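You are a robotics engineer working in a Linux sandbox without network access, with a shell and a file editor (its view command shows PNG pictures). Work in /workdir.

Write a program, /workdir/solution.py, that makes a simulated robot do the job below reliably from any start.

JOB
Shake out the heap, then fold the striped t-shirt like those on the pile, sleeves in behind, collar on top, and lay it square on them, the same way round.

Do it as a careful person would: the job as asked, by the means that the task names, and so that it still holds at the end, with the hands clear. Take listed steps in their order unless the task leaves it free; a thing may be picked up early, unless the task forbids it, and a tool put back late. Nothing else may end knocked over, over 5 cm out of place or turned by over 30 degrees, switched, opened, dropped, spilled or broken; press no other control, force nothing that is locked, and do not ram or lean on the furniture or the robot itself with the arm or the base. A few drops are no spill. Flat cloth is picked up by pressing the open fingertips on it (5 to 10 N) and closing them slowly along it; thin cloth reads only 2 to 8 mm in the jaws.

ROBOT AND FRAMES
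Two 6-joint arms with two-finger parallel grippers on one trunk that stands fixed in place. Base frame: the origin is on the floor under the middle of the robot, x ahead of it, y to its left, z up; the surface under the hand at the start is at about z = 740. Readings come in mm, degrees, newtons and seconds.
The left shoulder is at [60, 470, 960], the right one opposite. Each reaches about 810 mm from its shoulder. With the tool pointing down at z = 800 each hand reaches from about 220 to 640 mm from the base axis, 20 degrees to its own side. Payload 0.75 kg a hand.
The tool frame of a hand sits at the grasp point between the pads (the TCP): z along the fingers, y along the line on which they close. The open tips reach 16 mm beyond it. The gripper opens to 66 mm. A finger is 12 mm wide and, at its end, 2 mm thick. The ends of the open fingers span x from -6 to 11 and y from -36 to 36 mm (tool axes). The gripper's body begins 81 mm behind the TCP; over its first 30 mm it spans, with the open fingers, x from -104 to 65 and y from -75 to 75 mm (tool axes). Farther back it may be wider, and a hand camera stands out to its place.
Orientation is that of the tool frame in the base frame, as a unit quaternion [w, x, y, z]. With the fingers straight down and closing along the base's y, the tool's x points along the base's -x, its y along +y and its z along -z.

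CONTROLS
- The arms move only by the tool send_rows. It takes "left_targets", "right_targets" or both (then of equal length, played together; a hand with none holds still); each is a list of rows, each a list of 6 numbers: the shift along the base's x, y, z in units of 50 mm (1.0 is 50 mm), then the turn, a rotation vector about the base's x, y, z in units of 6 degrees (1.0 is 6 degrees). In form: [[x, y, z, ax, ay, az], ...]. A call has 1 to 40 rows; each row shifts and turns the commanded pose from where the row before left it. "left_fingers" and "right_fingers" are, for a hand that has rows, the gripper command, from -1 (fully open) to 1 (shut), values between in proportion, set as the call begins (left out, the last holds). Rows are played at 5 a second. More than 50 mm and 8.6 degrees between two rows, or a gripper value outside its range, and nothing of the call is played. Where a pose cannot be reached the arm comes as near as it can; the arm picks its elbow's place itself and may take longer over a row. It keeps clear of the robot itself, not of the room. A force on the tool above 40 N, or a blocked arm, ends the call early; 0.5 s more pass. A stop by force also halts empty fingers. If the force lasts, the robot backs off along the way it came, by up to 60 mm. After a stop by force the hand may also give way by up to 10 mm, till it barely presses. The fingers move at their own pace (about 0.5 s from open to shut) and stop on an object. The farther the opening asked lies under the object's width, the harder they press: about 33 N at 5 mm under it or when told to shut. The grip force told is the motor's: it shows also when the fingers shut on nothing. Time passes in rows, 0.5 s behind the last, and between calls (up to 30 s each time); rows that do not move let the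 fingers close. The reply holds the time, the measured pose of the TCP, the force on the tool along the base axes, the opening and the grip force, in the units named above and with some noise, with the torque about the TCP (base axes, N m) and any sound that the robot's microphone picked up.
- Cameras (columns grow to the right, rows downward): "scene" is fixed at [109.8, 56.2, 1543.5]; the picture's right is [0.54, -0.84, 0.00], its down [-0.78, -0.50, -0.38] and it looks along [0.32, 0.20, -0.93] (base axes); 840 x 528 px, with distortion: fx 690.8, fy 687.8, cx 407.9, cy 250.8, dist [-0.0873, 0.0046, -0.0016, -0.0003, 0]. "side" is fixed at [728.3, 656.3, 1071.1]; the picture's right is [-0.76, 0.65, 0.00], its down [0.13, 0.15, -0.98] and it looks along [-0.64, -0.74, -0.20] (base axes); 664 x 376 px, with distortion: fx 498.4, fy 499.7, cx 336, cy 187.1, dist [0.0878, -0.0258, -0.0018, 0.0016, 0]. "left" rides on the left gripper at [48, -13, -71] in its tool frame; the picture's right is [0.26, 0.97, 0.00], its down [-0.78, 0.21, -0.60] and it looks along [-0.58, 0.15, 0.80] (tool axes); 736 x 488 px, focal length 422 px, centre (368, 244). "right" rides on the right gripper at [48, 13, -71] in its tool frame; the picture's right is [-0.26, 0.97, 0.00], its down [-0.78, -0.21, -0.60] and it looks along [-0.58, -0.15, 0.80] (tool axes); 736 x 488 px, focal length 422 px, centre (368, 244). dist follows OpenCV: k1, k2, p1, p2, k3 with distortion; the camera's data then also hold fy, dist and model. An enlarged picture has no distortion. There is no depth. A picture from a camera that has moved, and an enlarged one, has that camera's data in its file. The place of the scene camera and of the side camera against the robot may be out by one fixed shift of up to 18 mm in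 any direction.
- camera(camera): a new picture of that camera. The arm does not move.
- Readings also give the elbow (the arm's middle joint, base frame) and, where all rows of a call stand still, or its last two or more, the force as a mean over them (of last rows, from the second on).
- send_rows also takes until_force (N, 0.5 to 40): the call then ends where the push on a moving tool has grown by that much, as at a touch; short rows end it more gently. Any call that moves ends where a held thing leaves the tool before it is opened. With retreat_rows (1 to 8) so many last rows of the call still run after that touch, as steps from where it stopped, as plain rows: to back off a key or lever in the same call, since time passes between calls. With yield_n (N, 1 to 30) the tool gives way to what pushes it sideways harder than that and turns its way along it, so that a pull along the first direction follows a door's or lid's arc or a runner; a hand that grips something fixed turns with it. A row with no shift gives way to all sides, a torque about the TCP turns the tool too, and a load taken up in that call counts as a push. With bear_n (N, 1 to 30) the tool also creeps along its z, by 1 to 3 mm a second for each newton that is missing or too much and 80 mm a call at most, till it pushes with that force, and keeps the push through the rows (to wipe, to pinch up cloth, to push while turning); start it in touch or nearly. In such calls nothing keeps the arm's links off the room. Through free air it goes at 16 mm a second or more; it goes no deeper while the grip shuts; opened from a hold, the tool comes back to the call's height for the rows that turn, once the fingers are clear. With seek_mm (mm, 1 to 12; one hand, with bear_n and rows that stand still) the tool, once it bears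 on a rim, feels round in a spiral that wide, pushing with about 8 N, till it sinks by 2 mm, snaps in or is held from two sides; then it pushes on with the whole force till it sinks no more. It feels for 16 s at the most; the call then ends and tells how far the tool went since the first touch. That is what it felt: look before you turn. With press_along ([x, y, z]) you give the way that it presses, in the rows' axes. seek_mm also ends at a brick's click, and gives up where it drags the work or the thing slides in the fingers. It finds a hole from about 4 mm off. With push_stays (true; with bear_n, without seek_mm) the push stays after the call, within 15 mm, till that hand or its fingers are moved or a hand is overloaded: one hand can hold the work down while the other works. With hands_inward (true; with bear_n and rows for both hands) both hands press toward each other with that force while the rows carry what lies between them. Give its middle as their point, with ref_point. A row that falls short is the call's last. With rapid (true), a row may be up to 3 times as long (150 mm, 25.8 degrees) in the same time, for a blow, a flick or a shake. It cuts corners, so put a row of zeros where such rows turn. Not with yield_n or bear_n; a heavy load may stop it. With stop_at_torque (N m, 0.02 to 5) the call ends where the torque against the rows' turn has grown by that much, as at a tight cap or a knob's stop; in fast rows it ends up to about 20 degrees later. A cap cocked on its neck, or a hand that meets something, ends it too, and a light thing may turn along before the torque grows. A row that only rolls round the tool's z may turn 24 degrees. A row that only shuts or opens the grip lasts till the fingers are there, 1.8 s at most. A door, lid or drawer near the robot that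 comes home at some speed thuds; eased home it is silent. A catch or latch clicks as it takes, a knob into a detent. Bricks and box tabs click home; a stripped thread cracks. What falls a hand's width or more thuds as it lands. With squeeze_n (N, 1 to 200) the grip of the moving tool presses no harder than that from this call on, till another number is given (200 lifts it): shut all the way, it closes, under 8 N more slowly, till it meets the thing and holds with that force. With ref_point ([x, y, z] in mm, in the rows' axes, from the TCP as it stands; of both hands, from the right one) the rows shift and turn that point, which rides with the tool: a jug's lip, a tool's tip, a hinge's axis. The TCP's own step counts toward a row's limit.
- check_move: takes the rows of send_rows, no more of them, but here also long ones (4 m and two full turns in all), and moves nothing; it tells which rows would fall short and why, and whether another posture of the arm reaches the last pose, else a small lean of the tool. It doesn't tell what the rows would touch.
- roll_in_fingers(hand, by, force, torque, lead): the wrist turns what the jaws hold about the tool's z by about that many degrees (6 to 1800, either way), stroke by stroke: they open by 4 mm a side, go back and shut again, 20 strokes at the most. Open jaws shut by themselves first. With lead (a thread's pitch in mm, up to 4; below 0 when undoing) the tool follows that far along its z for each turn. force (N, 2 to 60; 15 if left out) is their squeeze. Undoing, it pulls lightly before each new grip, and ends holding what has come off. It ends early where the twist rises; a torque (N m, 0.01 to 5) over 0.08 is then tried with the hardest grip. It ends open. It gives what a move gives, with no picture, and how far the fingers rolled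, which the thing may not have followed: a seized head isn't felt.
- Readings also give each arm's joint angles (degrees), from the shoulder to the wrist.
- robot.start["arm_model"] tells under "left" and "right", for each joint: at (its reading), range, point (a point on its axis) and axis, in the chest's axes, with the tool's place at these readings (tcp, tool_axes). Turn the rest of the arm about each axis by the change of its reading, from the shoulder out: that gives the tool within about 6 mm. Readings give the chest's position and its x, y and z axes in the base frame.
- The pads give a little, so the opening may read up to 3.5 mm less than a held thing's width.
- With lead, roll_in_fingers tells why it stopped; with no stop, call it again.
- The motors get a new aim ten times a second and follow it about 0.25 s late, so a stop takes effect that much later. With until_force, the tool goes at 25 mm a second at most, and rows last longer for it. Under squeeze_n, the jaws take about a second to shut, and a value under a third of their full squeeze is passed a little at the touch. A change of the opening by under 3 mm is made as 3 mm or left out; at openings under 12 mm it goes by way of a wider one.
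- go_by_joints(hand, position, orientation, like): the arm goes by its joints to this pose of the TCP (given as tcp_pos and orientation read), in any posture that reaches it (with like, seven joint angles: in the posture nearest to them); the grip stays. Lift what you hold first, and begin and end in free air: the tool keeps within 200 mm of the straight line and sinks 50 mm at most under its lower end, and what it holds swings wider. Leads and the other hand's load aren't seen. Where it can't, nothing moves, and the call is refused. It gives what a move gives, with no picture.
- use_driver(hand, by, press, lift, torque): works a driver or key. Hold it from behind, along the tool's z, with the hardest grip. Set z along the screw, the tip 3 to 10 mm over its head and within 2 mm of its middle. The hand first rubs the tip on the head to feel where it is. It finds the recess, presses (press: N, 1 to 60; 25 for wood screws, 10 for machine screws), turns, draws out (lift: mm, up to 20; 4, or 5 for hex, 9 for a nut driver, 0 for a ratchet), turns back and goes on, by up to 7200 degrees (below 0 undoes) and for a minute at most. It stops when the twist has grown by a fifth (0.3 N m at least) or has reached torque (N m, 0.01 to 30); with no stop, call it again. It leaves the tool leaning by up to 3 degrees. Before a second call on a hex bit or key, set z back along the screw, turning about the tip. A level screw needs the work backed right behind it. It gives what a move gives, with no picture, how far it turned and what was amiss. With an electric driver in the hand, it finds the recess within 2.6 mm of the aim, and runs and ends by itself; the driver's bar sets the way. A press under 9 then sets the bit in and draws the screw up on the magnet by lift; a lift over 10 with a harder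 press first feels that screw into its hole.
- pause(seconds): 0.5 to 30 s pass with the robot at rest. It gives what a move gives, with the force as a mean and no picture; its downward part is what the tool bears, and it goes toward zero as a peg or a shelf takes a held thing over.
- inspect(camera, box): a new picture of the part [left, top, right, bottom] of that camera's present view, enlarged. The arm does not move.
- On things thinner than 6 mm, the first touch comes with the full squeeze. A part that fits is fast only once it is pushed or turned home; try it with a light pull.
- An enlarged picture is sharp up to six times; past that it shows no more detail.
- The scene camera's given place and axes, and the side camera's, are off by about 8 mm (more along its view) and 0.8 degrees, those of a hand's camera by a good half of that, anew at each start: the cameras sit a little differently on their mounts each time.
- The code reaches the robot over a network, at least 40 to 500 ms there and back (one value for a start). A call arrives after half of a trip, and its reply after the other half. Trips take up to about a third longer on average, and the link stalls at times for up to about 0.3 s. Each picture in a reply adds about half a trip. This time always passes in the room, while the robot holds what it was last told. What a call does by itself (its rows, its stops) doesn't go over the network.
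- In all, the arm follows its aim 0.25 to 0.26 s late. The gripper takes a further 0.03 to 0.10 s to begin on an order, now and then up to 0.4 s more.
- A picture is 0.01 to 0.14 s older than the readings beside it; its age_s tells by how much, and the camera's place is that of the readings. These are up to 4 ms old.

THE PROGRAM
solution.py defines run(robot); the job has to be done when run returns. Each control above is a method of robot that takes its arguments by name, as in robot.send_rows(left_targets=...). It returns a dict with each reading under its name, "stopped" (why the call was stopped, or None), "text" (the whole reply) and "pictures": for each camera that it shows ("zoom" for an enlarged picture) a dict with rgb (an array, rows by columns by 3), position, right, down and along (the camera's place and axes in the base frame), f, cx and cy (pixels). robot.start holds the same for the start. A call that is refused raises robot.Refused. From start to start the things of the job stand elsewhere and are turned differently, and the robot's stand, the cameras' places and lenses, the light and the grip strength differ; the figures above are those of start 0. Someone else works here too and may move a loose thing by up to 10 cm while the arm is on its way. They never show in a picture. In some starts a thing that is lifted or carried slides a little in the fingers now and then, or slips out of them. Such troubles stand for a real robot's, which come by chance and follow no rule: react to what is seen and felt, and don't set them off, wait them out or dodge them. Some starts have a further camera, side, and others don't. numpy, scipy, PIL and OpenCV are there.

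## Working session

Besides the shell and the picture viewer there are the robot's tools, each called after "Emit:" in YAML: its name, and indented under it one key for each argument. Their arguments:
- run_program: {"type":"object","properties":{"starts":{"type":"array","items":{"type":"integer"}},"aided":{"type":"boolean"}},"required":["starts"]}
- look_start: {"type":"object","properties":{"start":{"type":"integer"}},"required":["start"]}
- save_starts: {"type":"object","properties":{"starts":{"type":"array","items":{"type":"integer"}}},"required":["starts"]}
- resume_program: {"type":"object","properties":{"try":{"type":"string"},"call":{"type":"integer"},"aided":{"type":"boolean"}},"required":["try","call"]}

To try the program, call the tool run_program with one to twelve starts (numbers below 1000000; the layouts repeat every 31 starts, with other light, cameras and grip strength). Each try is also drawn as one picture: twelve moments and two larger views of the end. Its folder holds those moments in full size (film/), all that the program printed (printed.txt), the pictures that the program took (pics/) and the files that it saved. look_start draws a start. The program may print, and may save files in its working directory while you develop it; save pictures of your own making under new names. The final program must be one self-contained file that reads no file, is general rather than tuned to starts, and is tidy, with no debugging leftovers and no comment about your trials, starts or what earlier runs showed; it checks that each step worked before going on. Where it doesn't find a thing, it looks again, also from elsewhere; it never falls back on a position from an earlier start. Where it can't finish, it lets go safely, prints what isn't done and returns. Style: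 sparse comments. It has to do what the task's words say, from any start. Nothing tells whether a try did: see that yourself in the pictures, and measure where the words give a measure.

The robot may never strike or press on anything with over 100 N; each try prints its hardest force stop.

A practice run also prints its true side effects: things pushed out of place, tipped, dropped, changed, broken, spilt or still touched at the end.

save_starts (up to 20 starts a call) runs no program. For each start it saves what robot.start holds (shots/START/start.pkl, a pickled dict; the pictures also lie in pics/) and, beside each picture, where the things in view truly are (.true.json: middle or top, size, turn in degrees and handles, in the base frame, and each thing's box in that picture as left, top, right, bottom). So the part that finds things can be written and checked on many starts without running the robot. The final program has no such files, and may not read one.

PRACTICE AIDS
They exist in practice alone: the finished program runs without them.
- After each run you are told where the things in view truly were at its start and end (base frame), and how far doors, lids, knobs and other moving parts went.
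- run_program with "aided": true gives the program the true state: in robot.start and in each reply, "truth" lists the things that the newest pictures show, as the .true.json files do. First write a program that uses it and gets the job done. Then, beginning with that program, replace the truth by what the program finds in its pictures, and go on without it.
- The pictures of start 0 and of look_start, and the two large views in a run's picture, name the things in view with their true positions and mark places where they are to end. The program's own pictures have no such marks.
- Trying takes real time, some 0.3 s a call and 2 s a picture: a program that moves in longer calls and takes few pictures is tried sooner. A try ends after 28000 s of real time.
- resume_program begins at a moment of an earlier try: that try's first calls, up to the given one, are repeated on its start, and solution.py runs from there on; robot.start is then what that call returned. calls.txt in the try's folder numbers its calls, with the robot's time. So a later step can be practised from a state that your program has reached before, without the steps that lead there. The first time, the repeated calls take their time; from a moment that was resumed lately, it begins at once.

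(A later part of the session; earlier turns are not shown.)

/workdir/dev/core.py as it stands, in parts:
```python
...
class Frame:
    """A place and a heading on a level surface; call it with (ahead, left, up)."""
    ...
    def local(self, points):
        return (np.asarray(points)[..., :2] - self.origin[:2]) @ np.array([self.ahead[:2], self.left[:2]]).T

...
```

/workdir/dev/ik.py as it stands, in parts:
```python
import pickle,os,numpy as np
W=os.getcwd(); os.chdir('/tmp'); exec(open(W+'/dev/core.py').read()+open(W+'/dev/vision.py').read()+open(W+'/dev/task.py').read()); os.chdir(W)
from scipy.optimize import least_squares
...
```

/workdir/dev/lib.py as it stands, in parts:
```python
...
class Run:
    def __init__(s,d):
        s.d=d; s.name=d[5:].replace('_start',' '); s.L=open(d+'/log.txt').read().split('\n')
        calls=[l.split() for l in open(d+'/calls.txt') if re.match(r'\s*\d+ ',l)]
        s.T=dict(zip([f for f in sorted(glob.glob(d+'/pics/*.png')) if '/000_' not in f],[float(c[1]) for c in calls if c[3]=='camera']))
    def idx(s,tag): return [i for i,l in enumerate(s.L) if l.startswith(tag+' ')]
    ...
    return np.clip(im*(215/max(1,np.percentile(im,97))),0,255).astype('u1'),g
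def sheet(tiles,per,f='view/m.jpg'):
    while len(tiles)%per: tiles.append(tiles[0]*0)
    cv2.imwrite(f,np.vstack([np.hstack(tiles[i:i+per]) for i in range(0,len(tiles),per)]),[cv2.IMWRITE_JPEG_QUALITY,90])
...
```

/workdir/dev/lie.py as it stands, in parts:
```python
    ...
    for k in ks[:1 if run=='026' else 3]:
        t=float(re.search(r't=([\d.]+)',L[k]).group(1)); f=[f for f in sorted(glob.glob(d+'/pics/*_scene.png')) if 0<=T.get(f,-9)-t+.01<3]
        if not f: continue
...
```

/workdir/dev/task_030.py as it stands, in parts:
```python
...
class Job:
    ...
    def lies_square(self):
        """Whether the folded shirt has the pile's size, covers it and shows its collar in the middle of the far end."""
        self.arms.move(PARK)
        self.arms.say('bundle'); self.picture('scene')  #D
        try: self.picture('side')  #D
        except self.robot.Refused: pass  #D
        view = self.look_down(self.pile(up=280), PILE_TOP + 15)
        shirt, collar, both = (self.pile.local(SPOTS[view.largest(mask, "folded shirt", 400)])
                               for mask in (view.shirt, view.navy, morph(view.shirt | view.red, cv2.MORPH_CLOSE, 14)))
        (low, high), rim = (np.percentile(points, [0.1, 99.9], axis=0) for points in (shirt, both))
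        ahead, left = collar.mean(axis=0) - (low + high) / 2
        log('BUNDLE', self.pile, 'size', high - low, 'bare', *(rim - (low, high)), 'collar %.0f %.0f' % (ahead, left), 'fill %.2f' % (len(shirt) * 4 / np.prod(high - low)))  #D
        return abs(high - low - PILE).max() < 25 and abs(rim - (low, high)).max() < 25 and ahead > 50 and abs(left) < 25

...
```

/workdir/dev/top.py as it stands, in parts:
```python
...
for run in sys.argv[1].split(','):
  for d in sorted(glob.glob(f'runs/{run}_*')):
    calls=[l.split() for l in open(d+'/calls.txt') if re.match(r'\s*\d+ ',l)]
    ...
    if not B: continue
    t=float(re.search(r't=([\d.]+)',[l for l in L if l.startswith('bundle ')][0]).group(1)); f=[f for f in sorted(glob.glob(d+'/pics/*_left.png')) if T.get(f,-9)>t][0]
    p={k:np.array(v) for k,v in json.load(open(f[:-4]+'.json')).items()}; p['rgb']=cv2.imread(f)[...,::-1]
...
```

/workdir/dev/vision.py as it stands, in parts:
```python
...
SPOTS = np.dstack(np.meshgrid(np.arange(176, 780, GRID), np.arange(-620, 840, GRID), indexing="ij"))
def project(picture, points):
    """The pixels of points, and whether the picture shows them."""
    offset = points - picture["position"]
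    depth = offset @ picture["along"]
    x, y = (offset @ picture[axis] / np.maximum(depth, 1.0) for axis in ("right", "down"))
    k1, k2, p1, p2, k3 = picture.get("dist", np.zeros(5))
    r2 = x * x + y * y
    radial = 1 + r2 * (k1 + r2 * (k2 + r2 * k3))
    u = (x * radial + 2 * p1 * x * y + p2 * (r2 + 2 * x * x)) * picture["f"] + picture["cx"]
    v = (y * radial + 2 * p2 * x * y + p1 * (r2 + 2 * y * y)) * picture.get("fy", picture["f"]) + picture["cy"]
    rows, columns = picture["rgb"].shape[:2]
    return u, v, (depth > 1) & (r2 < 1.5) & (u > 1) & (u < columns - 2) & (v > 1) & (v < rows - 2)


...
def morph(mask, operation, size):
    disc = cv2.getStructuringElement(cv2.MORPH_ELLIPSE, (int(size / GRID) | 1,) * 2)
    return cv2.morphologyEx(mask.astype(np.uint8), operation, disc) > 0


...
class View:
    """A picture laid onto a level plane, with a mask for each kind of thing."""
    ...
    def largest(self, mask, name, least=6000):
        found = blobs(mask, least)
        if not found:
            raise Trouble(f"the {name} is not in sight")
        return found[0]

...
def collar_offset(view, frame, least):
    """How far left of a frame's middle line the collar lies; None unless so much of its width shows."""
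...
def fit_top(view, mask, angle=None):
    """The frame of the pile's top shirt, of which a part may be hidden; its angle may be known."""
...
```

Emit:
run_program:
  starts: [290,291,292,293,294,295,296,297,298,299,300,301]

```text
start 290: the program ran to its end; ended at 272 s after 132 calls; force stops 2, the hardest at 40 N; side effects: none; picture: runs/035_start290/film.png
truly, at the start (base frame, mm): striped t-shirt middle [429.0, 143.0, 772.0], its own corners (two of the hem, then the upper outer ends) [[355.0, 171.0, 741.0], [425.0, 149.0, 741.0], [435.0, 33.0, 741.0], [410.0, 236.0, 741.0]], the middle of its top edge [497.0, 89.0, 745.0], 21% lying open; yo-yo middle [240.0, -170.0, 755.0], turned 90.0 degrees; folded red t-shirt middle [325.0, 598.0, 801.0], turned -94.0 degrees; folded grey t-shirt middle [328.0, 590.0, 780.0], turned -94.0 degrees; folded yellow t-shirt middle [327.0, 598.0, 759.0], turned -95.0 degrees; t-shirt board middle [328.0, 597.0, 744.0], turned -95.0 degrees; green shorts middle [423.0, -269.0, 768.0], its own corners (two of the hem, then the upper outer ends) [[377.0, -252.0, 741.0], [404.0, -361.0, 741.0], [454.0, -322.0, 743.0], [471.0, -285.0, 741.0]], the middle of its top edge [543.0, -280.0, 756.0], 25% lying open; whistle middle [213.0, -291.0, 749.0], turned -98.0 degrees
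truly, at the end (base frame, mm): striped t-shirt middle [317.0, 588.0, 831.0], its own corners (two of the hem, then the upper outer ends) [[382.0, 616.0, 830.0], [375.0, 549.0, 830.0], [353.0, 603.0, 826.0], [354.0, 593.0, 833.0]], the middle of its top edge [418.0, 585.0, 813.0], 25% lying open; folded red t-shirt middle [325.0, 591.0, 801.0], turned -89.0 degrees; folded grey t-shirt middle [334.0, 591.0, 780.0], turned -88.0 degrees; folded yellow t-shirt middle [330.0, 594.0, 759.0], turned -89.0 degrees; t-shirt board middle [332.0, 586.0, 744.0], turned -88.0 degrees; green shorts middle [423.0, -269.0, 768.0], its own corners (two of the hem, then the upper outer ends) [[377.0, -252.0, 741.0], [404.0, -361.0, 741.0], [454.0, -322.0, 743.0], [471.0, -285.0, 741.0]], the middle of its top edge [543.0, -280.0, 756.0], 25% lying open
put_pile_back: a move was cut short (stopped in row 11 (left hand): the force on the tool passed its limit at 40 N (the readings are from after the stop); the commanded pose is now the measured one)
put_pile_back: a move was cut short (stopped in row 11 (left hand): the force on the tool passed its limit at 40 N (the readings are from after the stop); the commanded pose is now the measured one)

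start 291: the program ran to its end; ended at 336 s after 123 calls; force stops 0; side effects: none; picture: runs/035_start291/film.png
truly, at the start (base frame, mm): striped t-shirt middle [440.0, -25.0, 772.0], its own corners (two of the hem, then the upper outer ends) [[369.0, -61.0, 741.0], [432.0, -25.0, 741.0], [525.0, -96.0, 741.0], [359.0, 23.0, 741.0]], the middle of its top edge [526.0, -12.0, 745.0], 20% lying open; folded red t-shirt middle [361.0, 336.0, 801.0], turned -114.0 degrees; folded grey t-shirt middle [361.0, 333.0, 780.0], turned -114.0 degrees; folded yellow t-shirt middle [364.0, 335.0, 759.0], turned -115.0 degrees; t-shirt board middle [364.0, 334.0, 744.0], turned -114.0 degrees; yo-yo middle [240.0, -420.0, 755.0], turned 90.0 degrees; green shorts middle [423.0, -519.0, 768.0], its own corners (two of the hem, then the upper outer ends) [[377.0, -502.0, 741.0], [404.0, -611.0, 741.0], [454.0, -572.0, 743.0], [471.0, -535.0, 741.0]], the middle of its top edge [543.0, -530.0, 756.0], 25% lying open
truly, at the end (base frame, mm): striped t-shirt middle [355.0, 347.0, 829.0], its own corners (two of the hem, then the upper outer ends) [[426.0, 327.0, 840.0], [417.0, 284.0, 816.0], [397.0, 339.0, 832.0], [399.0, 371.0, 829.0]], the middle of its top edge [454.0, 288.0, 818.0], 27% lying open; green shorts middle [423.0, -519.0, 768.0], its own corners (two of the hem, then the upper outer ends) [[377.0, -502.0, 741.0], [404.0, -611.0, 741.0], [454.0, -572.0, 743.0], [471.0, -535.0, 741.0]], the middle of its top edge [543.0, -530.0, 756.0], 25% lying open; folded red t-shirt middle [358.0, 341.0, 801.0], turned -115.0 degrees; whistle middle [213.0, -541.0, 749.0], turned -98.0 degrees; yo-yo middle [240.0, -420.0, 755.0], turned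 90.0 degrees; folded grey t-shirt middle [361.0, 335.0, 780.0], turned -113.0 degrees; folded yellow t-shirt middle [364.0, 338.0, 759.0], turned -115.0 degrees; t-shirt board middle [364.0, 335.0, 744.0], turned -114.0 degrees

start 292: the program ran to its end; ended at 490 s after 270 calls; force stops 2, the hardest at 40 N; side effects: none; picture: runs/035_start292/film.png
truly, at the start (base frame, mm): striped t-shirt middle [441.0, 90.0, 772.0], its own corners (two of the hem, then the upper outer ends) [[362.0, 100.0, 741.0], [435.0, 94.0, 741.0], [471.0, -17.0, 741.0], [401.0, 175.0, 741.0]], the middle of its top edge [519.0, 52.0, 745.0], 21% lying open; yo-yo middle [240.0, -320.0, 755.0], turned 90.0 degrees; folded red t-shirt middle [358.0, 419.0, 801.0], turned -79.0 degrees; folded grey t-shirt middle [364.0, 421.0, 780.0], turned -78.0 degrees; green shorts middle [423.0, -419.0, 768.0], its own corners (two of the hem, then the upper outer ends) [[377.0, -402.0, 741.0], [404.0, -511.0, 741.0], [454.0, -472.0, 743.0], [471.0, -435.0, 741.0]], the middle of its top edge [543.0, -430.0, 756.0], 25% lying open; folded yellow t-shirt middle [360.0, 420.0, 759.0], turned -79.0 degrees; t-shirt board middle [361.0, 419.0, 744.0], turned -79.0 degrees; whistle middle [213.0, -441.0, 749.0], turned -98.0 degrees
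truly, at the end (base frame, mm): striped t-shirt middle [337.0, -17.0, 749.0], its own corners (two of the hem, then the upper outer ends) [[549.0, -185.0, 749.0], [557.0, 131.0, 743.0], [228.0, 149.0, 741.0], [238.0, -146.0, 753.0]], the middle of its top edge [277.0, -6.0, 741.0], 76% lying open; folded red t-shirt middle [358.0, 419.0, 801.0], turned -79.0 degrees; folded grey t-shirt middle [364.0, 421.0, 780.0], turned -78.0 degrees; folded yellow t-shirt middle [360.0, 420.0, 759.0], turned -79.0 degrees; green shorts middle [423.0, -419.0, 768.0], its own corners (two of the hem, then the upper outer ends) [[377.0, -402.0, 741.0], [404.0, -511.0, 741.0], [454.0, -472.0, 743.0], [471.0, -435.0, 741.0]], the middle of its top edge [543.0, -429.0, 756.0], 25% lying open; t-shirt board middle [361.0, 419.0, 744.0], turned -79.0 degrees; whistle middle [213.0, -441.0, 749.0], turned -98.0 degrees; yo-yo middle [240.0, -320.0, 755.0], turned 90.0 degrees
shake_out: a move was cut short (stopped in row 1 (left hand): the held thing left the tool; the commanded pose is now the measured one)
shake_out: the fingers did not catch the cloth
spread: the hem's corners are still folded under
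spread: the shirt does not lie flat
fold_side: a move was cut short (stopped in row 22 (right hand): the held thing left the tool; the commanded pose is now the measured one)
fold_side: the fingers did not catch the cloth
spread: the hem does not lie open
spread: the shirt does not lie flat
spread: the shirt does not lie flat
spread: the shirt does not lie flat
Not done: the shirt is not folded and on the pile.

start 293: the program ran to its end; ended at 228 s after 90 calls; force stops 0; side effects: none; picture: runs/035_start293/film.png
truly, at the start (base frame, mm): striped t-shirt middle [441.0, 166.0, 772.0], its own corners (two of the hem, then the upper outer ends) [[369.0, 132.0, 741.0], [434.0, 167.0, 741.0], [524.0, 92.0, 741.0], [362.0, 217.0, 741.0]], the middle of its top edge [528.0, 176.0, 745.0], 20% lying open; yo-yo middle [240.0, -220.0, 755.0], turned 90.0 degrees; green shorts middle [423.0, -319.0, 768.0], its own corners (two of the hem, then the upper outer ends) [[377.0, -302.0, 741.0], [404.0, -411.0, 741.0], [454.0, -372.0, 743.0], [471.0, -335.0, 741.0]], the middle of its top edge [543.0, -330.0, 756.0], 25% lying open; whistle middle [213.0, -341.0, 749.0], turned -98.0 degrees; folded red t-shirt middle [328.0, 558.0, 801.0], turned -97.0 degrees; folded grey t-shirt middle [331.0, 548.0, 780.0], turned -97.0 degrees; folded yellow t-shirt middle [331.0, 558.0, 759.0], turned -98.0 degrees; t-shirt board middle [331.0, 557.0, 744.0], turned -97.0 degrees
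truly, at the end (base frame, mm): striped t-shirt middle [310.0, 570.0, 829.0], its own corners (two of the hem, then the upper outer ends) [[382.0, 560.0, 819.0], [343.0, 513.0, 833.0], [372.0, 578.0, 832.0], [352.0, 620.0, 821.0]], the middle of its top edge [426.0, 553.0, 821.0], 29% lying open; folded red t-shirt middle [330.0, 563.0, 801.0], turned -101.0 degrees; folded grey t-shirt middle [335.0, 552.0, 780.0], turned -99.0 degrees; folded yellow t-shirt middle [335.0, 564.0, 759.0], turned -100.0 degrees; t-shirt board middle [336.0, 563.0, 744.0], turned -100.0 degrees; green shorts middle [423.0, -319.0, 768.0], its own corners (two of the hem, then the upper outer ends) [[377.0, -302.0, 741.0], [404.0, -411.0, 741.0], [454.0, -372.0, 743.0], [471.0, -335.0, 741.0]], the middle of its top edge [543.0, -330.0, 756.0], 25% lying open; whistle middle [213.0, -341.0, 749.0], turned -98.0 degrees

start 294: the program ran to its end; ended at 238 s after 102 calls; force stops 0; side effects: none; picture: runs/035_start294/film.png
truly, at the start (base frame, mm): striped t-shirt middle [468.0, 139.0, 772.0], its own corners (two of the hem, then the upper outer ends) [[390.0, 155.0, 741.0], [463.0, 144.0, 741.0], [491.0, 31.0, 741.0], [434.0, 228.0, 741.0]], the middle of its top edge [544.0, 96.0, 745.0], 21% lying open; folded red t-shirt middle [388.0, 566.0, 801.0], turned -107.0 degrees; folded grey t-shirt middle [390.0, 557.0, 780.0], turned -106.0 degrees; folded yellow t-shirt middle [391.0, 565.0, 759.0], turned -108.0 degrees; t-shirt board middle [391.0, 564.0, 744.0], turned -107.0 degrees; yo-yo middle [240.0, -170.0, 755.0], turned 90.0 degrees; green shorts middle [423.0, -269.0, 768.0], its own corners (two of the hem, then the upper outer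 ends) [[377.0, -252.0, 741.0], [404.0, -361.0, 741.0], [454.0, -322.0, 743.0], [471.0, -285.0, 741.0]], the middle of its top edge [543.0, -280.0, 756.0], 25% lying open; whistle middle [213.0, -291.0, 749.0], turned -98.0 degrees
truly, at the end (base frame, mm): striped t-shirt middle [386.0, 580.0, 831.0], its own corners (two of the hem, then the upper outer ends) [[446.0, 584.0, 818.0], [435.0, 514.0, 828.0], [418.0, 568.0, 821.0], [418.0, 587.0, 829.0]], the middle of its top edge [504.0, 562.0, 813.0], 26% lying open; folded red t-shirt middle [393.0, 579.0, 801.0], turned -98.0 degrees; folded grey t-shirt middle [399.0, 571.0, 780.0], turned -97.0 degrees; folded yellow t-shirt middle [399.0, 581.0, 759.0], turned -98.0 degrees; t-shirt board middle [401.0, 579.0, 744.0], turned -96.0 degrees; green shorts middle [423.0, -269.0, 768.0], its own corners (two of the hem, then the upper outer ends) [[377.0, -252.0, 741.0], [404.0, -361.0, 741.0], [454.0, -322.0, 743.0], [471.0, -285.0, 741.0]], the middle of its top edge [543.0, -280.0, 756.0], 25% lying open

start 295: the program ran to its end; ended at 238 s after 99 calls; force stops 0; side effects: none; picture: runs/035_start295/film.png
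truly, at the start (base frame, mm): striped t-shirt middle [444.0, 115.0, 772.0], its own corners (two of the hem, then the upper outer ends) [[366.0, 102.0, 741.0], [437.0, 118.0, 741.0], [503.0, 21.0, 741.0], [382.0, 186.0, 741.0]], the middle of its top edge [530.0, 100.0, 745.0], 21% lying open; folded red t-shirt middle [387.0, 540.0, 801.0], turned -90.0 degrees; folded grey t-shirt middle [393.0, 536.0, 780.0], turned -89.0 degrees; folded yellow t-shirt middle [389.0, 541.0, 759.0], turned -91.0 degrees; t-shirt board middle [390.0, 540.0, 744.0], turned -90.0 degrees; yo-yo middle [240.0, -220.0, 755.0], turned 90.0 degrees; green shorts middle [423.0, -319.0, 768.0], its own corners (two of the hem, then the upper outer ends) [[377.0, -302.0, 741.0], [404.0, -411.0, 741.0], [454.0, -372.0, 743.0], [471.0, -335.0, 741.0]], the middle of its top edge [543.0, -330.0, 756.0], 25% lying open
truly, at the end (base frame, mm): striped t-shirt middle [363.0, 543.0, 830.0], its own corners (two of the hem, then the upper outer ends) [[392.0, 533.0, 823.0], [403.0, 502.0, 824.0], [409.0, 532.0, 818.0], [389.0, 545.0, 837.0]], the middle of its top edge [484.0, 549.0, 821.0], 27% lying open; folded red t-shirt middle [384.0, 538.0, 801.0], turned -91.0 degrees; folded grey t-shirt middle [393.0, 536.0, 780.0], turned -89.0 degrees; t-shirt board middle [391.0, 537.0, 744.0], turned -89.0 degrees; green shorts middle [423.0, -319.0, 768.0], its own corners (two of the hem, then the upper outer ends) [[377.0, -302.0, 741.0], [404.0, -411.0, 741.0], [454.0, -372.0, 743.0], [471.0, -335.0, 741.0]], the middle of its top edge [543.0, -330.0, 756.0], 25% lying open; whistle middle [213.0, -341.0, 749.0], turned -98.0 degrees

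start 296: the program ran to its end; ended at 301 s after 119 calls; force stops 0; side effects: none; picture: runs/035_start296/film.png
truly, at the start (base frame, mm): striped t-shirt middle [416.0, -12.0, 772.0], its own corners (two of the hem, then the upper outer ends) [[337.0, -6.0, 741.0], [410.0, -8.0, 741.0], [452.0, -117.0, 741.0], [373.0, 72.0, 741.0]], the middle of its top edge [496.0, -46.0, 745.0], 21% lying open; folded red t-shirt middle [383.0, 444.0, 801.0], turned -62.0 degrees; folded grey t-shirt middle [388.0, 437.0, 780.0], turned -61.0 degrees; folded yellow t-shirt middle [386.0, 445.0, 759.0], turned -63.0 degrees; t-shirt board middle [387.0, 445.0, 744.0], turned -62.0 degrees; yo-yo middle [240.0, -320.0, 755.0], turned 90.0 degrees
truly, at the end (base frame, mm): striped t-shirt middle [373.0, 448.0, 830.0], its own corners (two of the hem, then the upper outer ends) [[414.0, 522.0, 827.0], [442.0, 396.0, 813.0], [447.0, 451.0, 817.0], [399.0, 468.0, 833.0]], the middle of its top edge [474.0, 524.0, 813.0], 30% lying open; folded red t-shirt middle [387.0, 454.0, 801.0], turned -60.0 degrees; folded grey t-shirt middle [393.0, 449.0, 780.0], turned -59.0 degrees; folded yellow t-shirt middle [390.0, 457.0, 759.0], turned -60.0 degrees; t-shirt board middle [393.0, 458.0, 744.0], turned -59.0 degrees; green shorts middle [423.0, -419.0, 768.0], its own corners (two of the hem, then the upper outer ends) [[377.0, -402.0, 741.0], [404.0, -511.0, 741.0], [454.0, -472.0, 743.0], [471.0, -435.0, 741.0]], the middle of its top edge [543.0, -430.0, 756.0], 25% lying open; whistle middle [213.0, -441.0, 749.0], turned -98.0 degrees; yo-yo middle [240.0, -320.0, 755.0], turned 90.0 degrees

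start 297: the program ran to its end; ended at 235 s after 105 calls; force stops 0; side effects: none; picture: runs/035_start297/film.png
truly, at the start (base frame, mm): striped t-shirt middle [482.0, 136.0, 772.0], its own corners (two of the hem, then the upper outer ends) [[404.0, 121.0, 741.0], [475.0, 138.0, 741.0], [543.0, 44.0, 741.0], [418.0, 205.0, 741.0]], the middle of its top edge [568.0, 124.0, 745.0], 21% lying open; yo-yo middle [240.0, -270.0, 755.0], turned 90.0 degrees; green shorts middle [423.0, -369.0, 768.0], its own corners (two of the hem, then the upper outer ends) [[377.0, -352.0, 741.0], [404.0, -461.0, 741.0], [454.0, -422.0, 743.0], [471.0, -385.0, 741.0]], the middle of its top edge [543.0, -380.0, 756.0], 25% lying open; folded red t-shirt middle [386.0, 500.0, 801.0], turned -106.0 degrees; folded grey t-shirt middle [388.0, 491.0, 780.0], turned -105.0 degrees; whistle middle [213.0, -391.0, 749.0], turned -98.0 degrees; folded yellow t-shirt middle [389.0, 499.0, 759.0], turned -107.0 degrees; t-shirt board middle [389.0, 498.0, 744.0], turned -106.0 degrees
truly, at the end (base frame, mm): striped t-shirt middle [375.0, 502.0, 830.0], its own corners (two of the hem, then the upper outer ends) [[447.0, 499.0, 818.0], [430.0, 439.0, 814.0], [411.0, 502.0, 821.0], [411.0, 514.0, 841.0]], the middle of its top edge [490.0, 474.0, 813.0], 28% lying open; folded red t-shirt middle [389.0, 497.0, 801.0], turned -103.0 degrees; folded grey t-shirt middle [395.0, 488.0, 780.0], turned -102.0 degrees; folded yellow t-shirt middle [396.0, 499.0, 759.0], turned -104.0 degrees; t-shirt board middle [398.0, 497.0, 744.0], turned -102.0 degrees; green shorts middle [423.0, -369.0, 768.0], its own corners (two of the hem, then the upper outer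 ends) [[377.0, -352.0, 741.0], [404.0, -461.0, 741.0], [454.0, -422.0, 743.0], [471.0, -385.0, 741.0]], the middle of its top edge [543.0, -380.0, 756.0], 25% lying open; whistle middle [213.0, -391.0, 749.0], turned -98.0 degrees

start 298: the program ran to its end; ended at 227 s after 101 calls; force stops 0; side effects: none; picture: runs/035_start298/film.png
truly, at the start (base frame, mm): striped t-shirt middle [460.0, 116.0, 772.0], its own corners (two of the hem, then the upper outer ends) [[389.0, 80.0, 741.0], [452.0, 116.0, 741.0], [545.0, 45.0, 741.0], [379.0, 164.0, 741.0]], the middle of its top edge [546.0, 129.0, 745.0], 21% lying open; yo-yo middle [240.0, -270.0, 755.0], turned 90.0 degrees; folded red t-shirt middle [335.0, 478.0, 801.0], turned -102.0 degrees; folded grey t-shirt middle [337.0, 467.0, 780.0], turned -102.0 degrees; green shorts middle [423.0, -369.0, 768.0], its own corners (two of the hem, then the upper outer ends) [[377.0, -352.0, 741.0], [404.0, -461.0, 741.0], [454.0, -422.0, 743.0], [471.0, -385.0, 741.0]], the middle of its top edge [543.0, -380.0, 756.0], 25% lying open; folded yellow t-shirt middle [338.0, 478.0, 759.0], turned -103.0 degrees; t-shirt board middle [338.0, 477.0, 744.0], turned -102.0 degrees; whistle middle [213.0, -391.0, 749.0], turned -98.0 degrees
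truly, at the end (base frame, mm): striped t-shirt middle [338.0, 480.0, 830.0], its own corners (two of the hem, then the upper outer ends) [[411.0, 459.0, 818.0], [394.0, 409.0, 820.0], [390.0, 485.0, 824.0], [382.0, 497.0, 842.0]], the middle of its top edge [444.0, 455.0, 823.0], 26% lying open; folded red t-shirt middle [351.0, 475.0, 801.0], turned -103.0 degrees; folded grey t-shirt middle [355.0, 465.0, 780.0], turned -101.0 degrees; folded yellow t-shirt middle [356.0, 477.0, 759.0], turned -103.0 degrees; t-shirt board middle [358.0, 477.0, 744.0], turned -102.0 degrees; green shorts middle [423.0, -369.0, 768.0], its own corners (two of the hem, then the upper outer ends) [[377.0, -352.0, 741.0], [404.0, -461.0, 741.0], [454.0, -422.0, 743.0], [471.0, -385.0, 741.0]], the middle of its top edge [543.0, -380.0, 756.0], 25% lying open; whistle middle [213.0, -391.0, 749.0], turned -98.0 degrees

start 299: the program ran to its end; ended at 195 s after 88 calls; force stops 0; side effects: none; picture: runs/035_start299/film.png
truly, at the start (base frame, mm): striped t-shirt middle [371.0, 9.0, 772.0], its own corners (two of the hem, then the upper outer ends) [[292.0, 14.0, 741.0], [365.0, 13.0, 741.0], [408.0, -95.0, 741.0], [326.0, 92.0, 741.0]], the middle of its top edge [452.0, -24.0, 745.0], 20% lying open; folded red t-shirt middle [396.0, 425.0, 801.0], turned -99.0 degrees; folded grey t-shirt middle [399.0, 414.0, 780.0], turned -99.0 degrees; folded yellow t-shirt middle [399.0, 425.0, 759.0], turned -100.0 degrees; t-shirt board middle [399.0, 424.0, 744.0], turned -99.0 degrees; yo-yo middle [240.0, -320.0, 755.0], turned 90.0 degrees
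truly, at the end (base frame, mm): striped t-shirt middle [383.0, 412.0, 832.0], its own corners (two of the hem, then the upper outer ends) [[471.0, 425.0, 813.0], [417.0, 406.0, 815.0], [431.0, 377.0, 827.0], [421.0, 406.0, 832.0]], the middle of its top edge [506.0, 392.0, 813.0], 26% lying open; folded red t-shirt middle [401.0, 415.0, 801.0], turned -102.0 degrees; folded grey t-shirt middle [406.0, 404.0, 780.0], turned -101.0 degrees; green shorts middle [423.0, -419.0, 768.0], its own corners (two of the hem, then the upper outer ends) [[377.0, -402.0, 741.0], [404.0, -511.0, 741.0], [454.0, -472.0, 743.0], [471.0, -435.0, 741.0]], the middle of its top edge [543.0, -430.0, 756.0], 25% lying open; folded yellow t-shirt middle [407.0, 416.0, 759.0], turned -103.0 degrees; t-shirt board middle [408.0, 415.0, 744.0], turned -101.0 degrees; yo-yo middle [240.0, -320.0, 755.0], turned 90.0 degrees

start 300: the program ran to its end; ended at 235 s after 94 calls; force stops 0; side effects: none; picture: runs/035_start300/film.png
truly, at the start (base frame, mm): striped t-shirt middle [421.0, -4.0, 772.0], its own corners (two of the hem, then the upper outer ends) [[343.0, -18.0, 741.0], [414.0, -2.0, 741.0], [481.0, -97.0, 741.0], [358.0, 66.0, 741.0]], the middle of its top edge [507.0, -17.0, 745.0], 21% lying open; yo-yo middle [240.0, -320.0, 755.0], turned 90.0 degrees; folded red t-shirt middle [380.0, 468.0, 801.0], turned -120.0 degrees; folded grey t-shirt middle [379.0, 466.0, 780.0], turned -120.0 degrees; folded yellow t-shirt middle [382.0, 467.0, 759.0], turned -121.0 degrees; green shorts middle [423.0, -419.0, 768.0], its own corners (two of the hem, then the upper outer ends) [[377.0, -402.0, 741.0], [404.0, -511.0, 741.0], [454.0, -472.0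, 743.0], [471.0, -435.0, 741.0]], the middle of its top edge [543.0, -430.0, 756.0], 25% lying open; t-shirt board middle [382.0, 465.0, 744.0], turned -120.0 degrees
truly, at the end (base frame, mm): striped t-shirt middle [365.0, 473.0, 828.0], its own corners (two of the hem, then the upper outer ends) [[427.0, 457.0, 825.0], [392.0, 422.0, 818.0], [409.0, 415.0, 813.0], [386.0, 454.0, 832.0]], the middle of its top edge [479.0, 429.0, 813.0], 29% lying open; folded red t-shirt middle [379.0, 469.0, 801.0], turned -112.0 degrees; folded grey t-shirt middle [381.0, 465.0, 780.0], turned -111.0 degrees; folded yellow t-shirt middle [384.0, 469.0, 759.0], turned -113.0 degrees; t-shirt board middle [386.0, 470.0, 744.0], turned -112.0 degrees; green shorts middle [423.0, -419.0, 768.0], its own corners (two of the hem, then the upper outer ends) [[377.0, -402.0, 741.0], [404.0, -511.0, 741.0], [454.0, -472.0, 743.0], [471.0, -435.0, 741.0]], the middle of its top edge [543.0, -430.0, 756.0], 25% lying open; whistle middle [213.0, -441.0, 749.0], turned -98.0 degrees; yo-yo middle [240.0, -320.0, 755.0], turned 90.0 degrees

start 301: the program ran to its end; ended at 207 s after 93 calls; force stops 0; side effects: none; picture: runs/035_start301/film.png
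truly, at the start (base frame, mm): striped t-shirt middle [437.0, 51.0, 772.0], its own corners (two of the hem, then the upper outer ends) [[361.0, 74.0, 741.0], [432.0, 57.0, 741.0], [449.0, -59.0, 741.0], [412.0, 142.0, 741.0]], the middle of its top edge [508.0, 1.0, 745.0], 21% lying open; yo-yo middle [240.0, -320.0, 755.0], turned 90.0 degrees; folded red t-shirt middle [333.0, 426.0, 801.0], turned -64.0 degrees; folded grey t-shirt middle [339.0, 419.0, 780.0], turned -63.0 degrees; green shorts middle [423.0, -419.0, 768.0], its own corners (two of the hem, then the upper outer ends) [[378.0, -402.0, 741.0], [404.0, -511.0, 741.0], [454.0, -472.0, 743.0], [471.0, -435.0, 741.0]], the middle of its top edge [543.0, -429.0, 756.0], 25% lying open; folded yellow t-shirt middle [336.0, 427.0, 759.0], turned -65.0 degrees; t-shirt board middle [337.0, 427.0, 744.0], turned -64.0 degrees; whistle middle [213.0, -441.0, 749.0], turned -98.0 degrees
truly, at the end (base frame, mm): striped t-shirt middle [324.0, 419.0, 829.0], its own corners (two of the hem, then the upper outer ends) [[377.0, 483.0, 818.0], [392.0, 423.0, 823.0], [376.0, 430.0, 817.0], [356.0, 448.0, 830.0]], the middle of its top edge [427.0, 478.0, 820.0], 28% lying open; folded red t-shirt middle [329.0, 425.0, 801.0], turned -64.0 degrees; folded grey t-shirt middle [334.0, 419.0, 780.0], turned -63.0 degrees; folded yellow t-shirt middle [331.0, 428.0, 759.0], turned -64.0 degrees; green shorts middle [423.0, -419.0, 768.0], its own corners (two of the hem, then the upper outer ends) [[378.0, -402.0, 741.0], [404.0, -511.0, 741.0], [454.0, -472.0, 743.0], [471.0, -435.0, 741.0]], the middle of its top edge [543.0, -429.0, 756.0], 25% lying open; t-shirt board middle [332.0, 429.0, 744.0],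 turned -63.0 degrees; whistle middle [213.0, -441.0, 749.0], turned -98.0 degrees; yo-yo middle [240.0, -320.0, 755.0], turned 90.0 degrees
```

```bash
cd /workdir && cat > dev/topf.py <<'E'
"""topf.py run: the left hand's last high picture of the bundle, rectified, with the pile-sized box (needs no log)."""
import sys,glob,json,cv2,numpy as np,os,re
W=os.getcwd(); os.chdir('/tmp'); exec(open(W+'/dev/core.py').read()+open(W+'/dev/vision.py').read()); os.chdir(W)
def load(f):
    p={k:np.array(v) for k,v in json.load(open(f[:-4]+'.json')).items()}; p['rgb']=cv2.imread(f)[...,::-1]; return p
tiles=[]
for run in sys.argv[1].split(','):
  for d in sorted(glob.glob(f'runs/{run}_*')):
    fs=[f for f in sorted(glob.glob(d+'/pics/*_left.png')) if json.load(open(f[:-4]+'.json'))['position'][2]>1230 and '/000_' not in f]
    if not fs: continue
    f=fs[-1]; p=load(f); v=View(p,826)
    try: m=v.largest(v.shirt,'s')
    except Trouble: continue
    def area(a): return np.prod(np.ptp(Frame((0,0),a).local(SPOTS[m]),axis=0))
    top=fit_top(v,m); a=top.angle
    loc=Frame((0,0),a).local(SPOTS[m]); c=(loc.min(0)+loc.max(0))/2; pile=Frame(Frame((0,0),a)(*c),a)
    both=Frame((0,0),a).local(SPOTS[v.largest(morph(v.shirt|v.red,cv2.MORPH_CLOSE,14),'s')])
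    print(d[5:],len(fs),'angle %.0f'%a,'size',np.ptp(loc,axis=0),'bare',both.min(0)-loc.min(0),both.max(0)-loc.max(0),'collar %.0f'%(collar_offset(v,pile,60) or 99))
    A,Bb=np.meshgrid(np.arange(165,-165,-1.25),np.arange(150,-150,-1.25),indexing='ij'); X=pile.origin+A[...,None]*pile.ahead+Bb[...,None]*pile.left; X[...,2]=826
    u,w,_=project(p,X); im=cv2.remap(cv2.imread(f),u.astype('f4'),w.astype('f4'),cv2.INTER_LINEAR); im=np.clip(im*(215/max(1,np.percentile(im,97))),0,255).astype('u1')
    cv2.rectangle(im,(44,40),(196,224),(0,255,0),1); cv2.putText(im,d[5:].replace('_start',' '),(2,12),0,0.45,(0,0,0),1); tiles.append(im)
while len(tiles)%6: tiles.append(tiles[0]*0)
cv2.imwrite('view/m.jpg',np.vstack([np.hstack(tiles[i:i+6]) for i in range(0,len(tiles),6)]),[cv2.IMWRITE_JPEG_QUALITY,90])
E
cat > dev/seq.py <<'E'
"""seq.py run start [first last]: the scene pictures of a try, rectified, in order."""
import sys,glob,json,cv2,numpy as np,os,re
W=os.getcwd(); os.chdir('/tmp'); exec(open(W+'/dev/core.py').read()+open(W+'/dev/vision.py').read()); os.chdir(W)
d=f'runs/{sys.argv[1]}_start{sys.argv[2]}'; lo,hi=(int(a) for a in (sys.argv[3:5] or (0,9999))); S=float(os.environ.get('S',2.4)); N=int(os.environ.get('N',6))
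calls=[l.split() for l in open(d+'/calls.txt') if re.match(r'\s*\d+ ',l)]
T=dict(zip([f for f in sorted(glob.glob(d+'/pics/*.png')) if '/000_' not in f],[(int(c[0]),float(c[1])) for c in calls if c[3]=='camera']))
tiles=[]
for f in sorted(glob.glob(d+'/pics/*_scene.png')):
    if f not in T or not lo<=T[f][0]<=hi: continue
    p={k:np.array(v) for k,v in json.load(open(f[:-4]+'.json')).items()}; im=cv2.imread(f); p['rgb']=im
    A,B=np.meshgrid(np.arange(720,160,-S),np.arange(290,-290,-S),indexing='ij'); u,w,_=project(p,np.dstack([A,B,A*0+746]))
    im=cv2.remap(im,u.astype('f4'),w.astype('f4'),cv2.INTER_AREA); im=np.clip(im*(215/max(1,np.percentile(im,97))),0,255).astype('u1')
    for c,t in (((0,0,0),3),((255,255,255),1)): cv2.putText(im,'%d %.0fs'%T[f],(2,14),0,0.5,c,t)
    tiles.append(np.pad(im,((0,2),(0,2),(0,0))))
while len(tiles)%N: tiles.append(tiles[0]*0)
cv2.imwrite('view/s.jpg',np.vstack([np.hstack(tiles[i:i+N]) for i in range(0,len(tiles),N)]),[cv2.IMWRITE_JPEG_QUALITY,88])
E
python3 dev/topf.py 035; python3 dev/seq.py 035 292
```

```text
035_start290 1 angle 10 size [219. 186.] bare [0. 0.] [0. 6.] collar -16
035_start291 1 angle -4 size [222. 183.] bare [0. 0.] [0. 0.] collar -10
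035_start293 1 angle 2 size [231. 203.] bare [0. 0.] [0. 0.] collar -19
035_start294 1 angle -3 size [221. 182.] bare [0. 0.] [0. 0.] collar 2
035_start295 1 angle -0 size [238. 186.] bare [0. 0.] [0. 0.] collar 2
035_start296 1 angle 3 size [229. 203.] bare [0. 0.] [0. 0.] collar 12
035_start297 1 angle 2 size [230. 187.] bare [0. 0.] [0. 0.] collar -5
035_start298 1 angle -8 size [233. 192.] bare [0. 0.] [0. 0.] collar 6
035_start299 1 angle 3 size [238. 196.] bare [0. 0.] [0. 0.] collar -7
035_start300 1 angle 1 size [232. 195.] bare [0. 0.] [0. 0.] collar -3
035_start301 1 angle 2 size [231. 187.] bare [0. 0.] [0. 0.] collar 3
```

View /workdir/view/m.jpg

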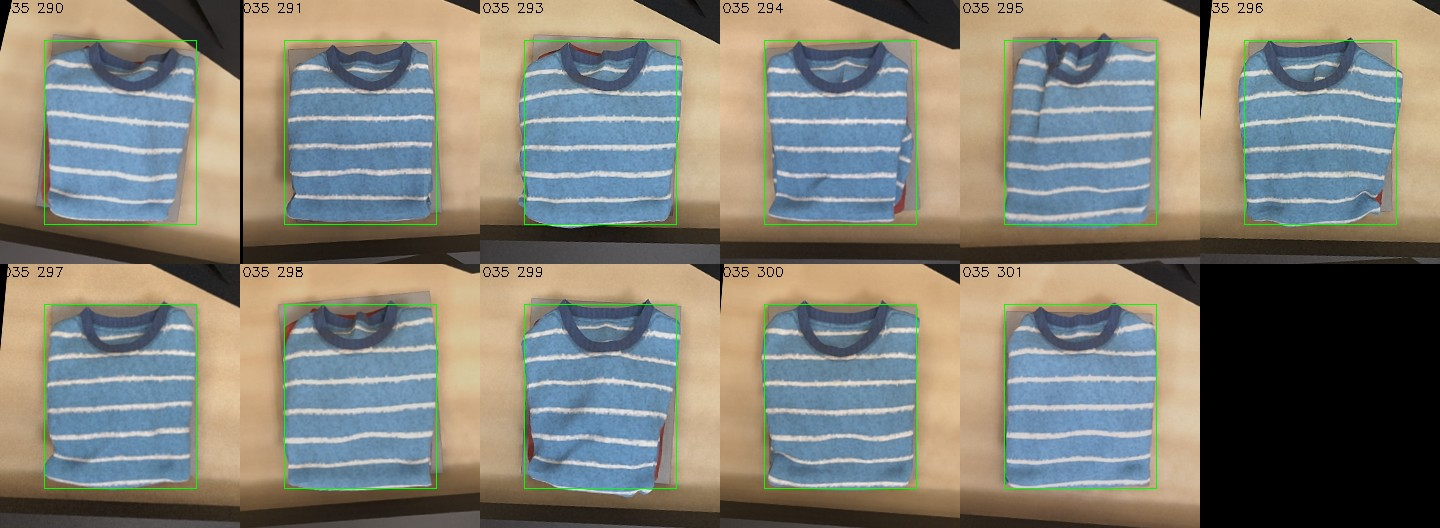

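View /workdir/view/s.jpg

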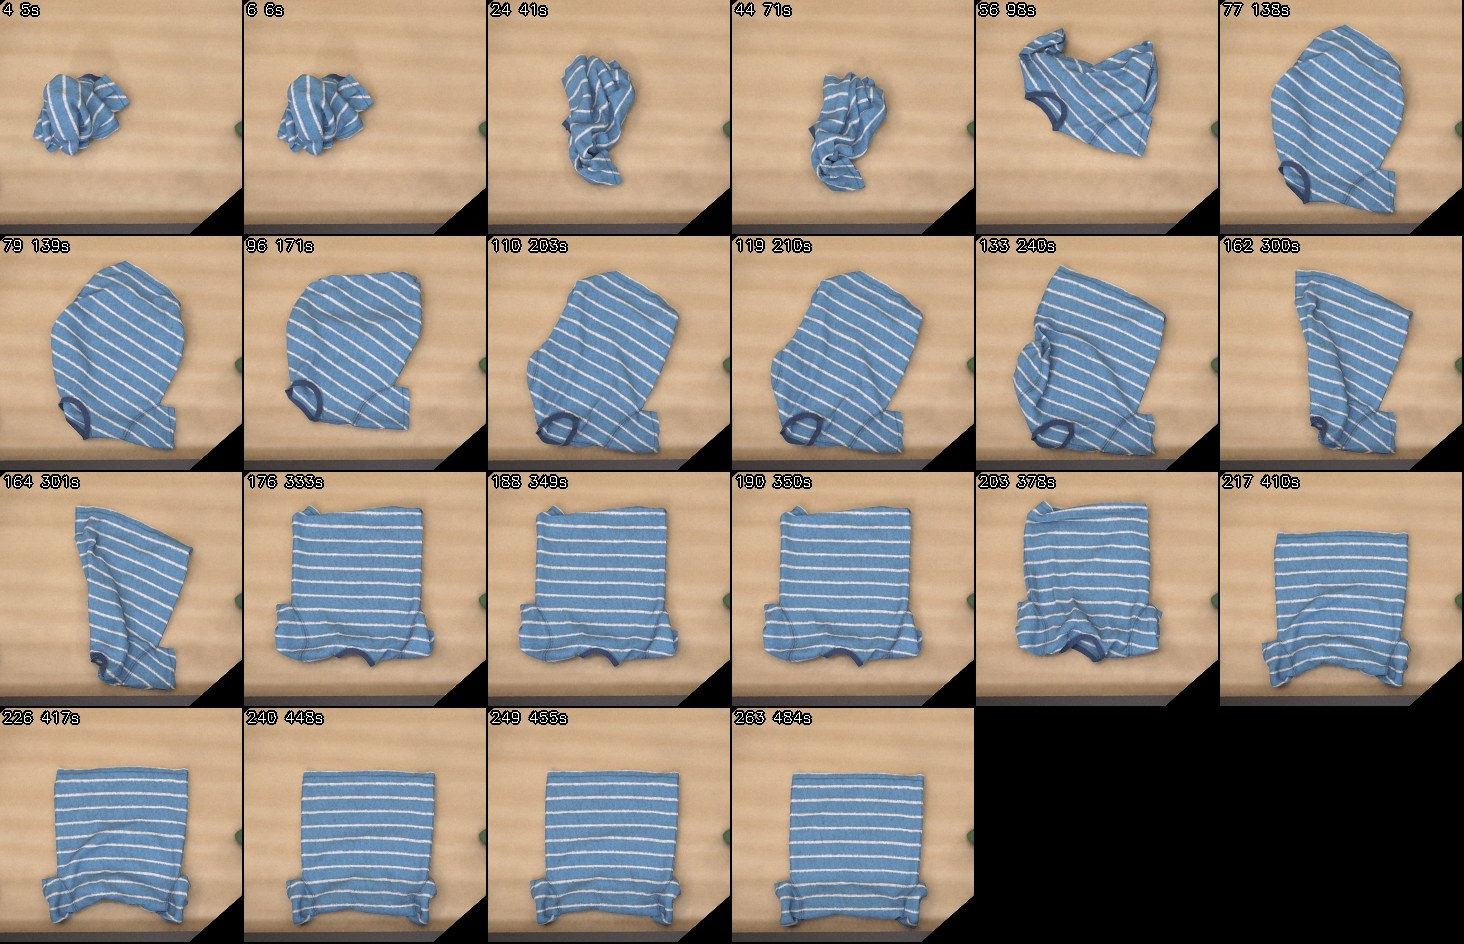

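```bash
cd /workdir && for d in runs/0[12][0-9]_* runs/03*; do if [ -s $d/printed.txt ] && grep -q "left the tool\|slipped" $d/printed.txt; then echo "$d: $(grep -c . $d/printed.txt) | $(grep -m1 'left the tool\|slipped' $d/printed.txt | cut -c1-100) | $(grep 'Not done' $d/printed.txt | cut -c1-60)"; fi; done; ls -d runs/0[12][0-9]_* runs/03* | wc -l; echo; for d in runs/03*; do [ -s $d/printed.txt ] && echo "$d: $(cut -c1-70 $d/printed.txt | tr '\n' '|')"; done; sed -n 1,30p runs/035_start292/calls.txt
```

```text
runs/031_start204: 2 | shake_out: a move was cut short (stopped in row 5 (right hand): the held thing left the tool; the co | 
runs/031_start205: 8 | shake_out: the cloth slipped from the fingers | Not done: the shirt is not folded and on the pile.
runs/031_start221: 8 | shake_out: a move was cut short (stopped in row 4 (right hand): the held thing left the tool; the co | Not done: the shirt is not folded and on the pile.
runs/032_start234: 9 | shake_out: a move was cut short (stopped in row 3 (right hand): the held thing left the tool; the co | Not done: the shirt is not folded and on the pile.
runs/033_start252: 3 | shake_out: the cloth slipped from the fingers | 
runs/034_start271: 2 | shake_out: a move was cut short (stopped in row 3 (left hand): the held thing left the tool; the com | 
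runs/035_start292: 11 | shake_out: a move was cut short (stopped in row 1 (left hand): the held thing left the tool; the com | Not done: the shirt is not folded and on the pile.
264

runs/030_start178: Not done: the shirt is on the pile, but not square with its edges.|
runs/030_start181: make_room: a move was cut short (stopped in row 14 (right hand): the a|shake_out: a move was cut short (stopped in row 5 (right hand): the fo|Not done: the shirt is on the pile, but not square with its edges.|
runs/030_start183: stack: a move was cut short (out of reach)|
runs/030_start184: Not done: the shirt is on the pile, but not square with its edges.|
runs/030_start185: fetch_pile: a move was cut short (stopped in row 24 (left hand): the f|
runs/030_start190: shake_out: a move was cut short (out of reach)|shake_out: a move was cut short (stopped in row 6 (right hand): the fo|shake_out: a move was cut short (stopped in row 5 (right hand): the fo|shake_out: a move was cut short (stopped in row 6 (right hand): the fo|shake_out: a move was cut short (stopped in row 6 (right hand): the fo|shake_out: a move was cut short (stopped in row 5 (right hand): the fo|shake_out: a move was cut short (stopped in row 5 (right hand): the fo|shake_out: a move was cut short (stopped in row 5 (right hand): the fo|shake_out: a move was cut short (stopped in row 4 (right hand): the fo|Not done: the shirt is not folded and on the pile.|
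runs/030_start197: Not done: the shirt is on the pile, but not square with its edges.|
runs/030_start198: Not done: the shirt is on the pile, but not square with its edges.|
runs/031_start200: spread: the hem's corners are still folded under|
runs/031_start201: spread: the hem's corners are still folded under|fetch_pile: a move was cut short (stopped in row 20 (left hand): the f|
runs/031_start204: shake_out: a move was cut short (stopped in row 5 (right hand): the he|spread: the hem's corners are still folded under|
runs/031_start205: fetch_pile: a move was cut short (stopped in row 24 (left hand): the f|shake_out: the cloth slipped from the fingers|shake_out: the fingers did not catch the cloth|shake_out: a move was cut short (stopped in row 5 (left hand): the for|shake_out: a move was cut short (stopped in row 3 (right hand): the fo|spread: the hem's corners are still folded under|spread: the hem does not lie open|Not done: the shirt is not folded and on the pile.|
runs/031_start209: fold_side: the fingers did not catch the cloth|
runs/031_start210: spread: the hem's corners are still folded under|
runs/031_start212: fold_side: a move was cut short (out of reach)|fold_side: the fingers did not catch the cloth|spread: the hem does not lie open|shake_out: the fingers did not catch the cloth|spread: the hem does not lie open|Not done: the shirt is not folded and on the pile.|
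runs/031_start213: spread: the hem's corners are still folded under|fetch_pile: a move was cut short (stopped in row 9 (left hand): the fo|put_pile_back: a move was cut short (stopped in row 15 (left hand): th|put_pile_back: a move was cut short (stopped in row 9 (left hand): the|
runs/031_start217: stack: a move was cut short (out of reach)|stack: the shirt is not folded to a straight strip|spread: the hem's corners are still folded under|spread: the hem does not lie open|spread: the shirt does not lie flat|spread: the shirt does not lie flat|fold_side: a move was cut short (out of reach)|fold_side: the fingers did not catch the cloth|Not done: the shirt is not folded and on the pile.|
runs/031_start221: shake_out: a move was cut short (stopped in row 4 (right hand): the he|spread: the hem does not lie open|spread: a move was cut short (stopped in row 16 (left hand): the force|spread: a move was cut short (stopped in row 16 (right hand): the forc|spread: a move was cut short (stopped in row 16 (left hand): the force|spread: the hem does not lie open|spread: the hem does not lie open|Not done: the shirt is not folded and on the pile.|
runs/031_start224: stack: the shirt is not in sight|stack: the shirt is not in sight|make_room: the pile is not in sight|make_room: the pile is not in sight|make_room: the pile is not in sight|make_room: the pile is not in sight|make_room: the pile is not in sight|make_room: the pile is not in sight|make_room: the pile is not in sight|make_room: the pile is not in sight|make_room: the pile is not in sight|Not done: the shirt is not folded and on the pile.|put_pile_back: the pile is not in sight|put_pile_back: the pile is not in sight|put_pile_back: the pile is not in sight|Not done: the pile is not back in its place, as the pile is not in sig|
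runs/032_start234: fold_side: a move was cut short (out of reach)|fold_side: the fingers did not catch the cloth|shake_out: a move was cut short (stopped in row 3 (right hand): the he|shake_out: a move was cut short (stopped in row 3 (right hand): the he|shake_out: a move was cut short (stopped in row 16 (left hand): the ar|shake_out: the fingers did not catch the cloth|shake_out: a move was cut short (stopped in row 3 (left hand): the hel|shake_out: a move was cut short (out of reach)|Not done: the shirt is not folded and on the pile.|
runs/033_start252: shake_out: the fingers did not catch the cloth|shake_out: the fingers did not catch the cloth|shake_out: the cloth slipped from the fingers|
runs/034_start259: put_pile_back: a move was cut short (stopped in row 12 (left hand): th|put_pile_back: a move was cut short (stopped in row 12 (left hand): th|
runs/034_start271: shake_out: a move was cut short (stopped in row 3 (left hand): the hel|spread: the hem's corners are still folded under|
runs/035_start290: put_pile_back: a move was cut short (stopped in row 11 (left hand): th|put_pile_back: a move was cut short (stopped in row 11 (left hand): th|
runs/035_start292: shake_out: a move was cut short (stopped in row 1 (left hand): the hel|shake_out: the fingers did not catch the cloth|spread: the hem's corners are still folded under|spread: the shirt does not lie flat|fold_side: a move was cut short (stopped in row 22 (right hand): the h|fold_side: the fingers did not catch the cloth|spread: the hem does not lie open|spread: the shirt does not lie flat|spread: the shirt does not lie flat|spread: the shirt does not lie flat|Not done: the shirt is not folded and on the pile.|
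1 2.2 s go_by_joints
2 4.4 s go_by_joints
3 5.2 s send_rows
4 5.4 s camera
5 6.3 s send_rows
6 6.4 s camera
7 10.4 s send_rows
8 10.6 s camera
9 10.8 s camera
10 13.0 s send_rows
11 18.6 s send_rows
12 19.9 s send_rows
13 22.6 s send_rows
14 23.5 s send_rows
15 28.0 s send_rows
16 29.8 s send_rows
17 30.7 s send_rows
18 32.4 s send_rows
19 35.4 s send_rows
20 38.6 s send_rows
21 39.5 s go_by_joints
22 40.3 s go_by_joints
23 41.2 s send_rows
24 41.3 s camera
25 45.3 s send_rows
26 45.5 s camera
27 45.7 s camera
28 48.0 s send_rows
29 49.0 s send_rows
30 50.0 s send_rows
```

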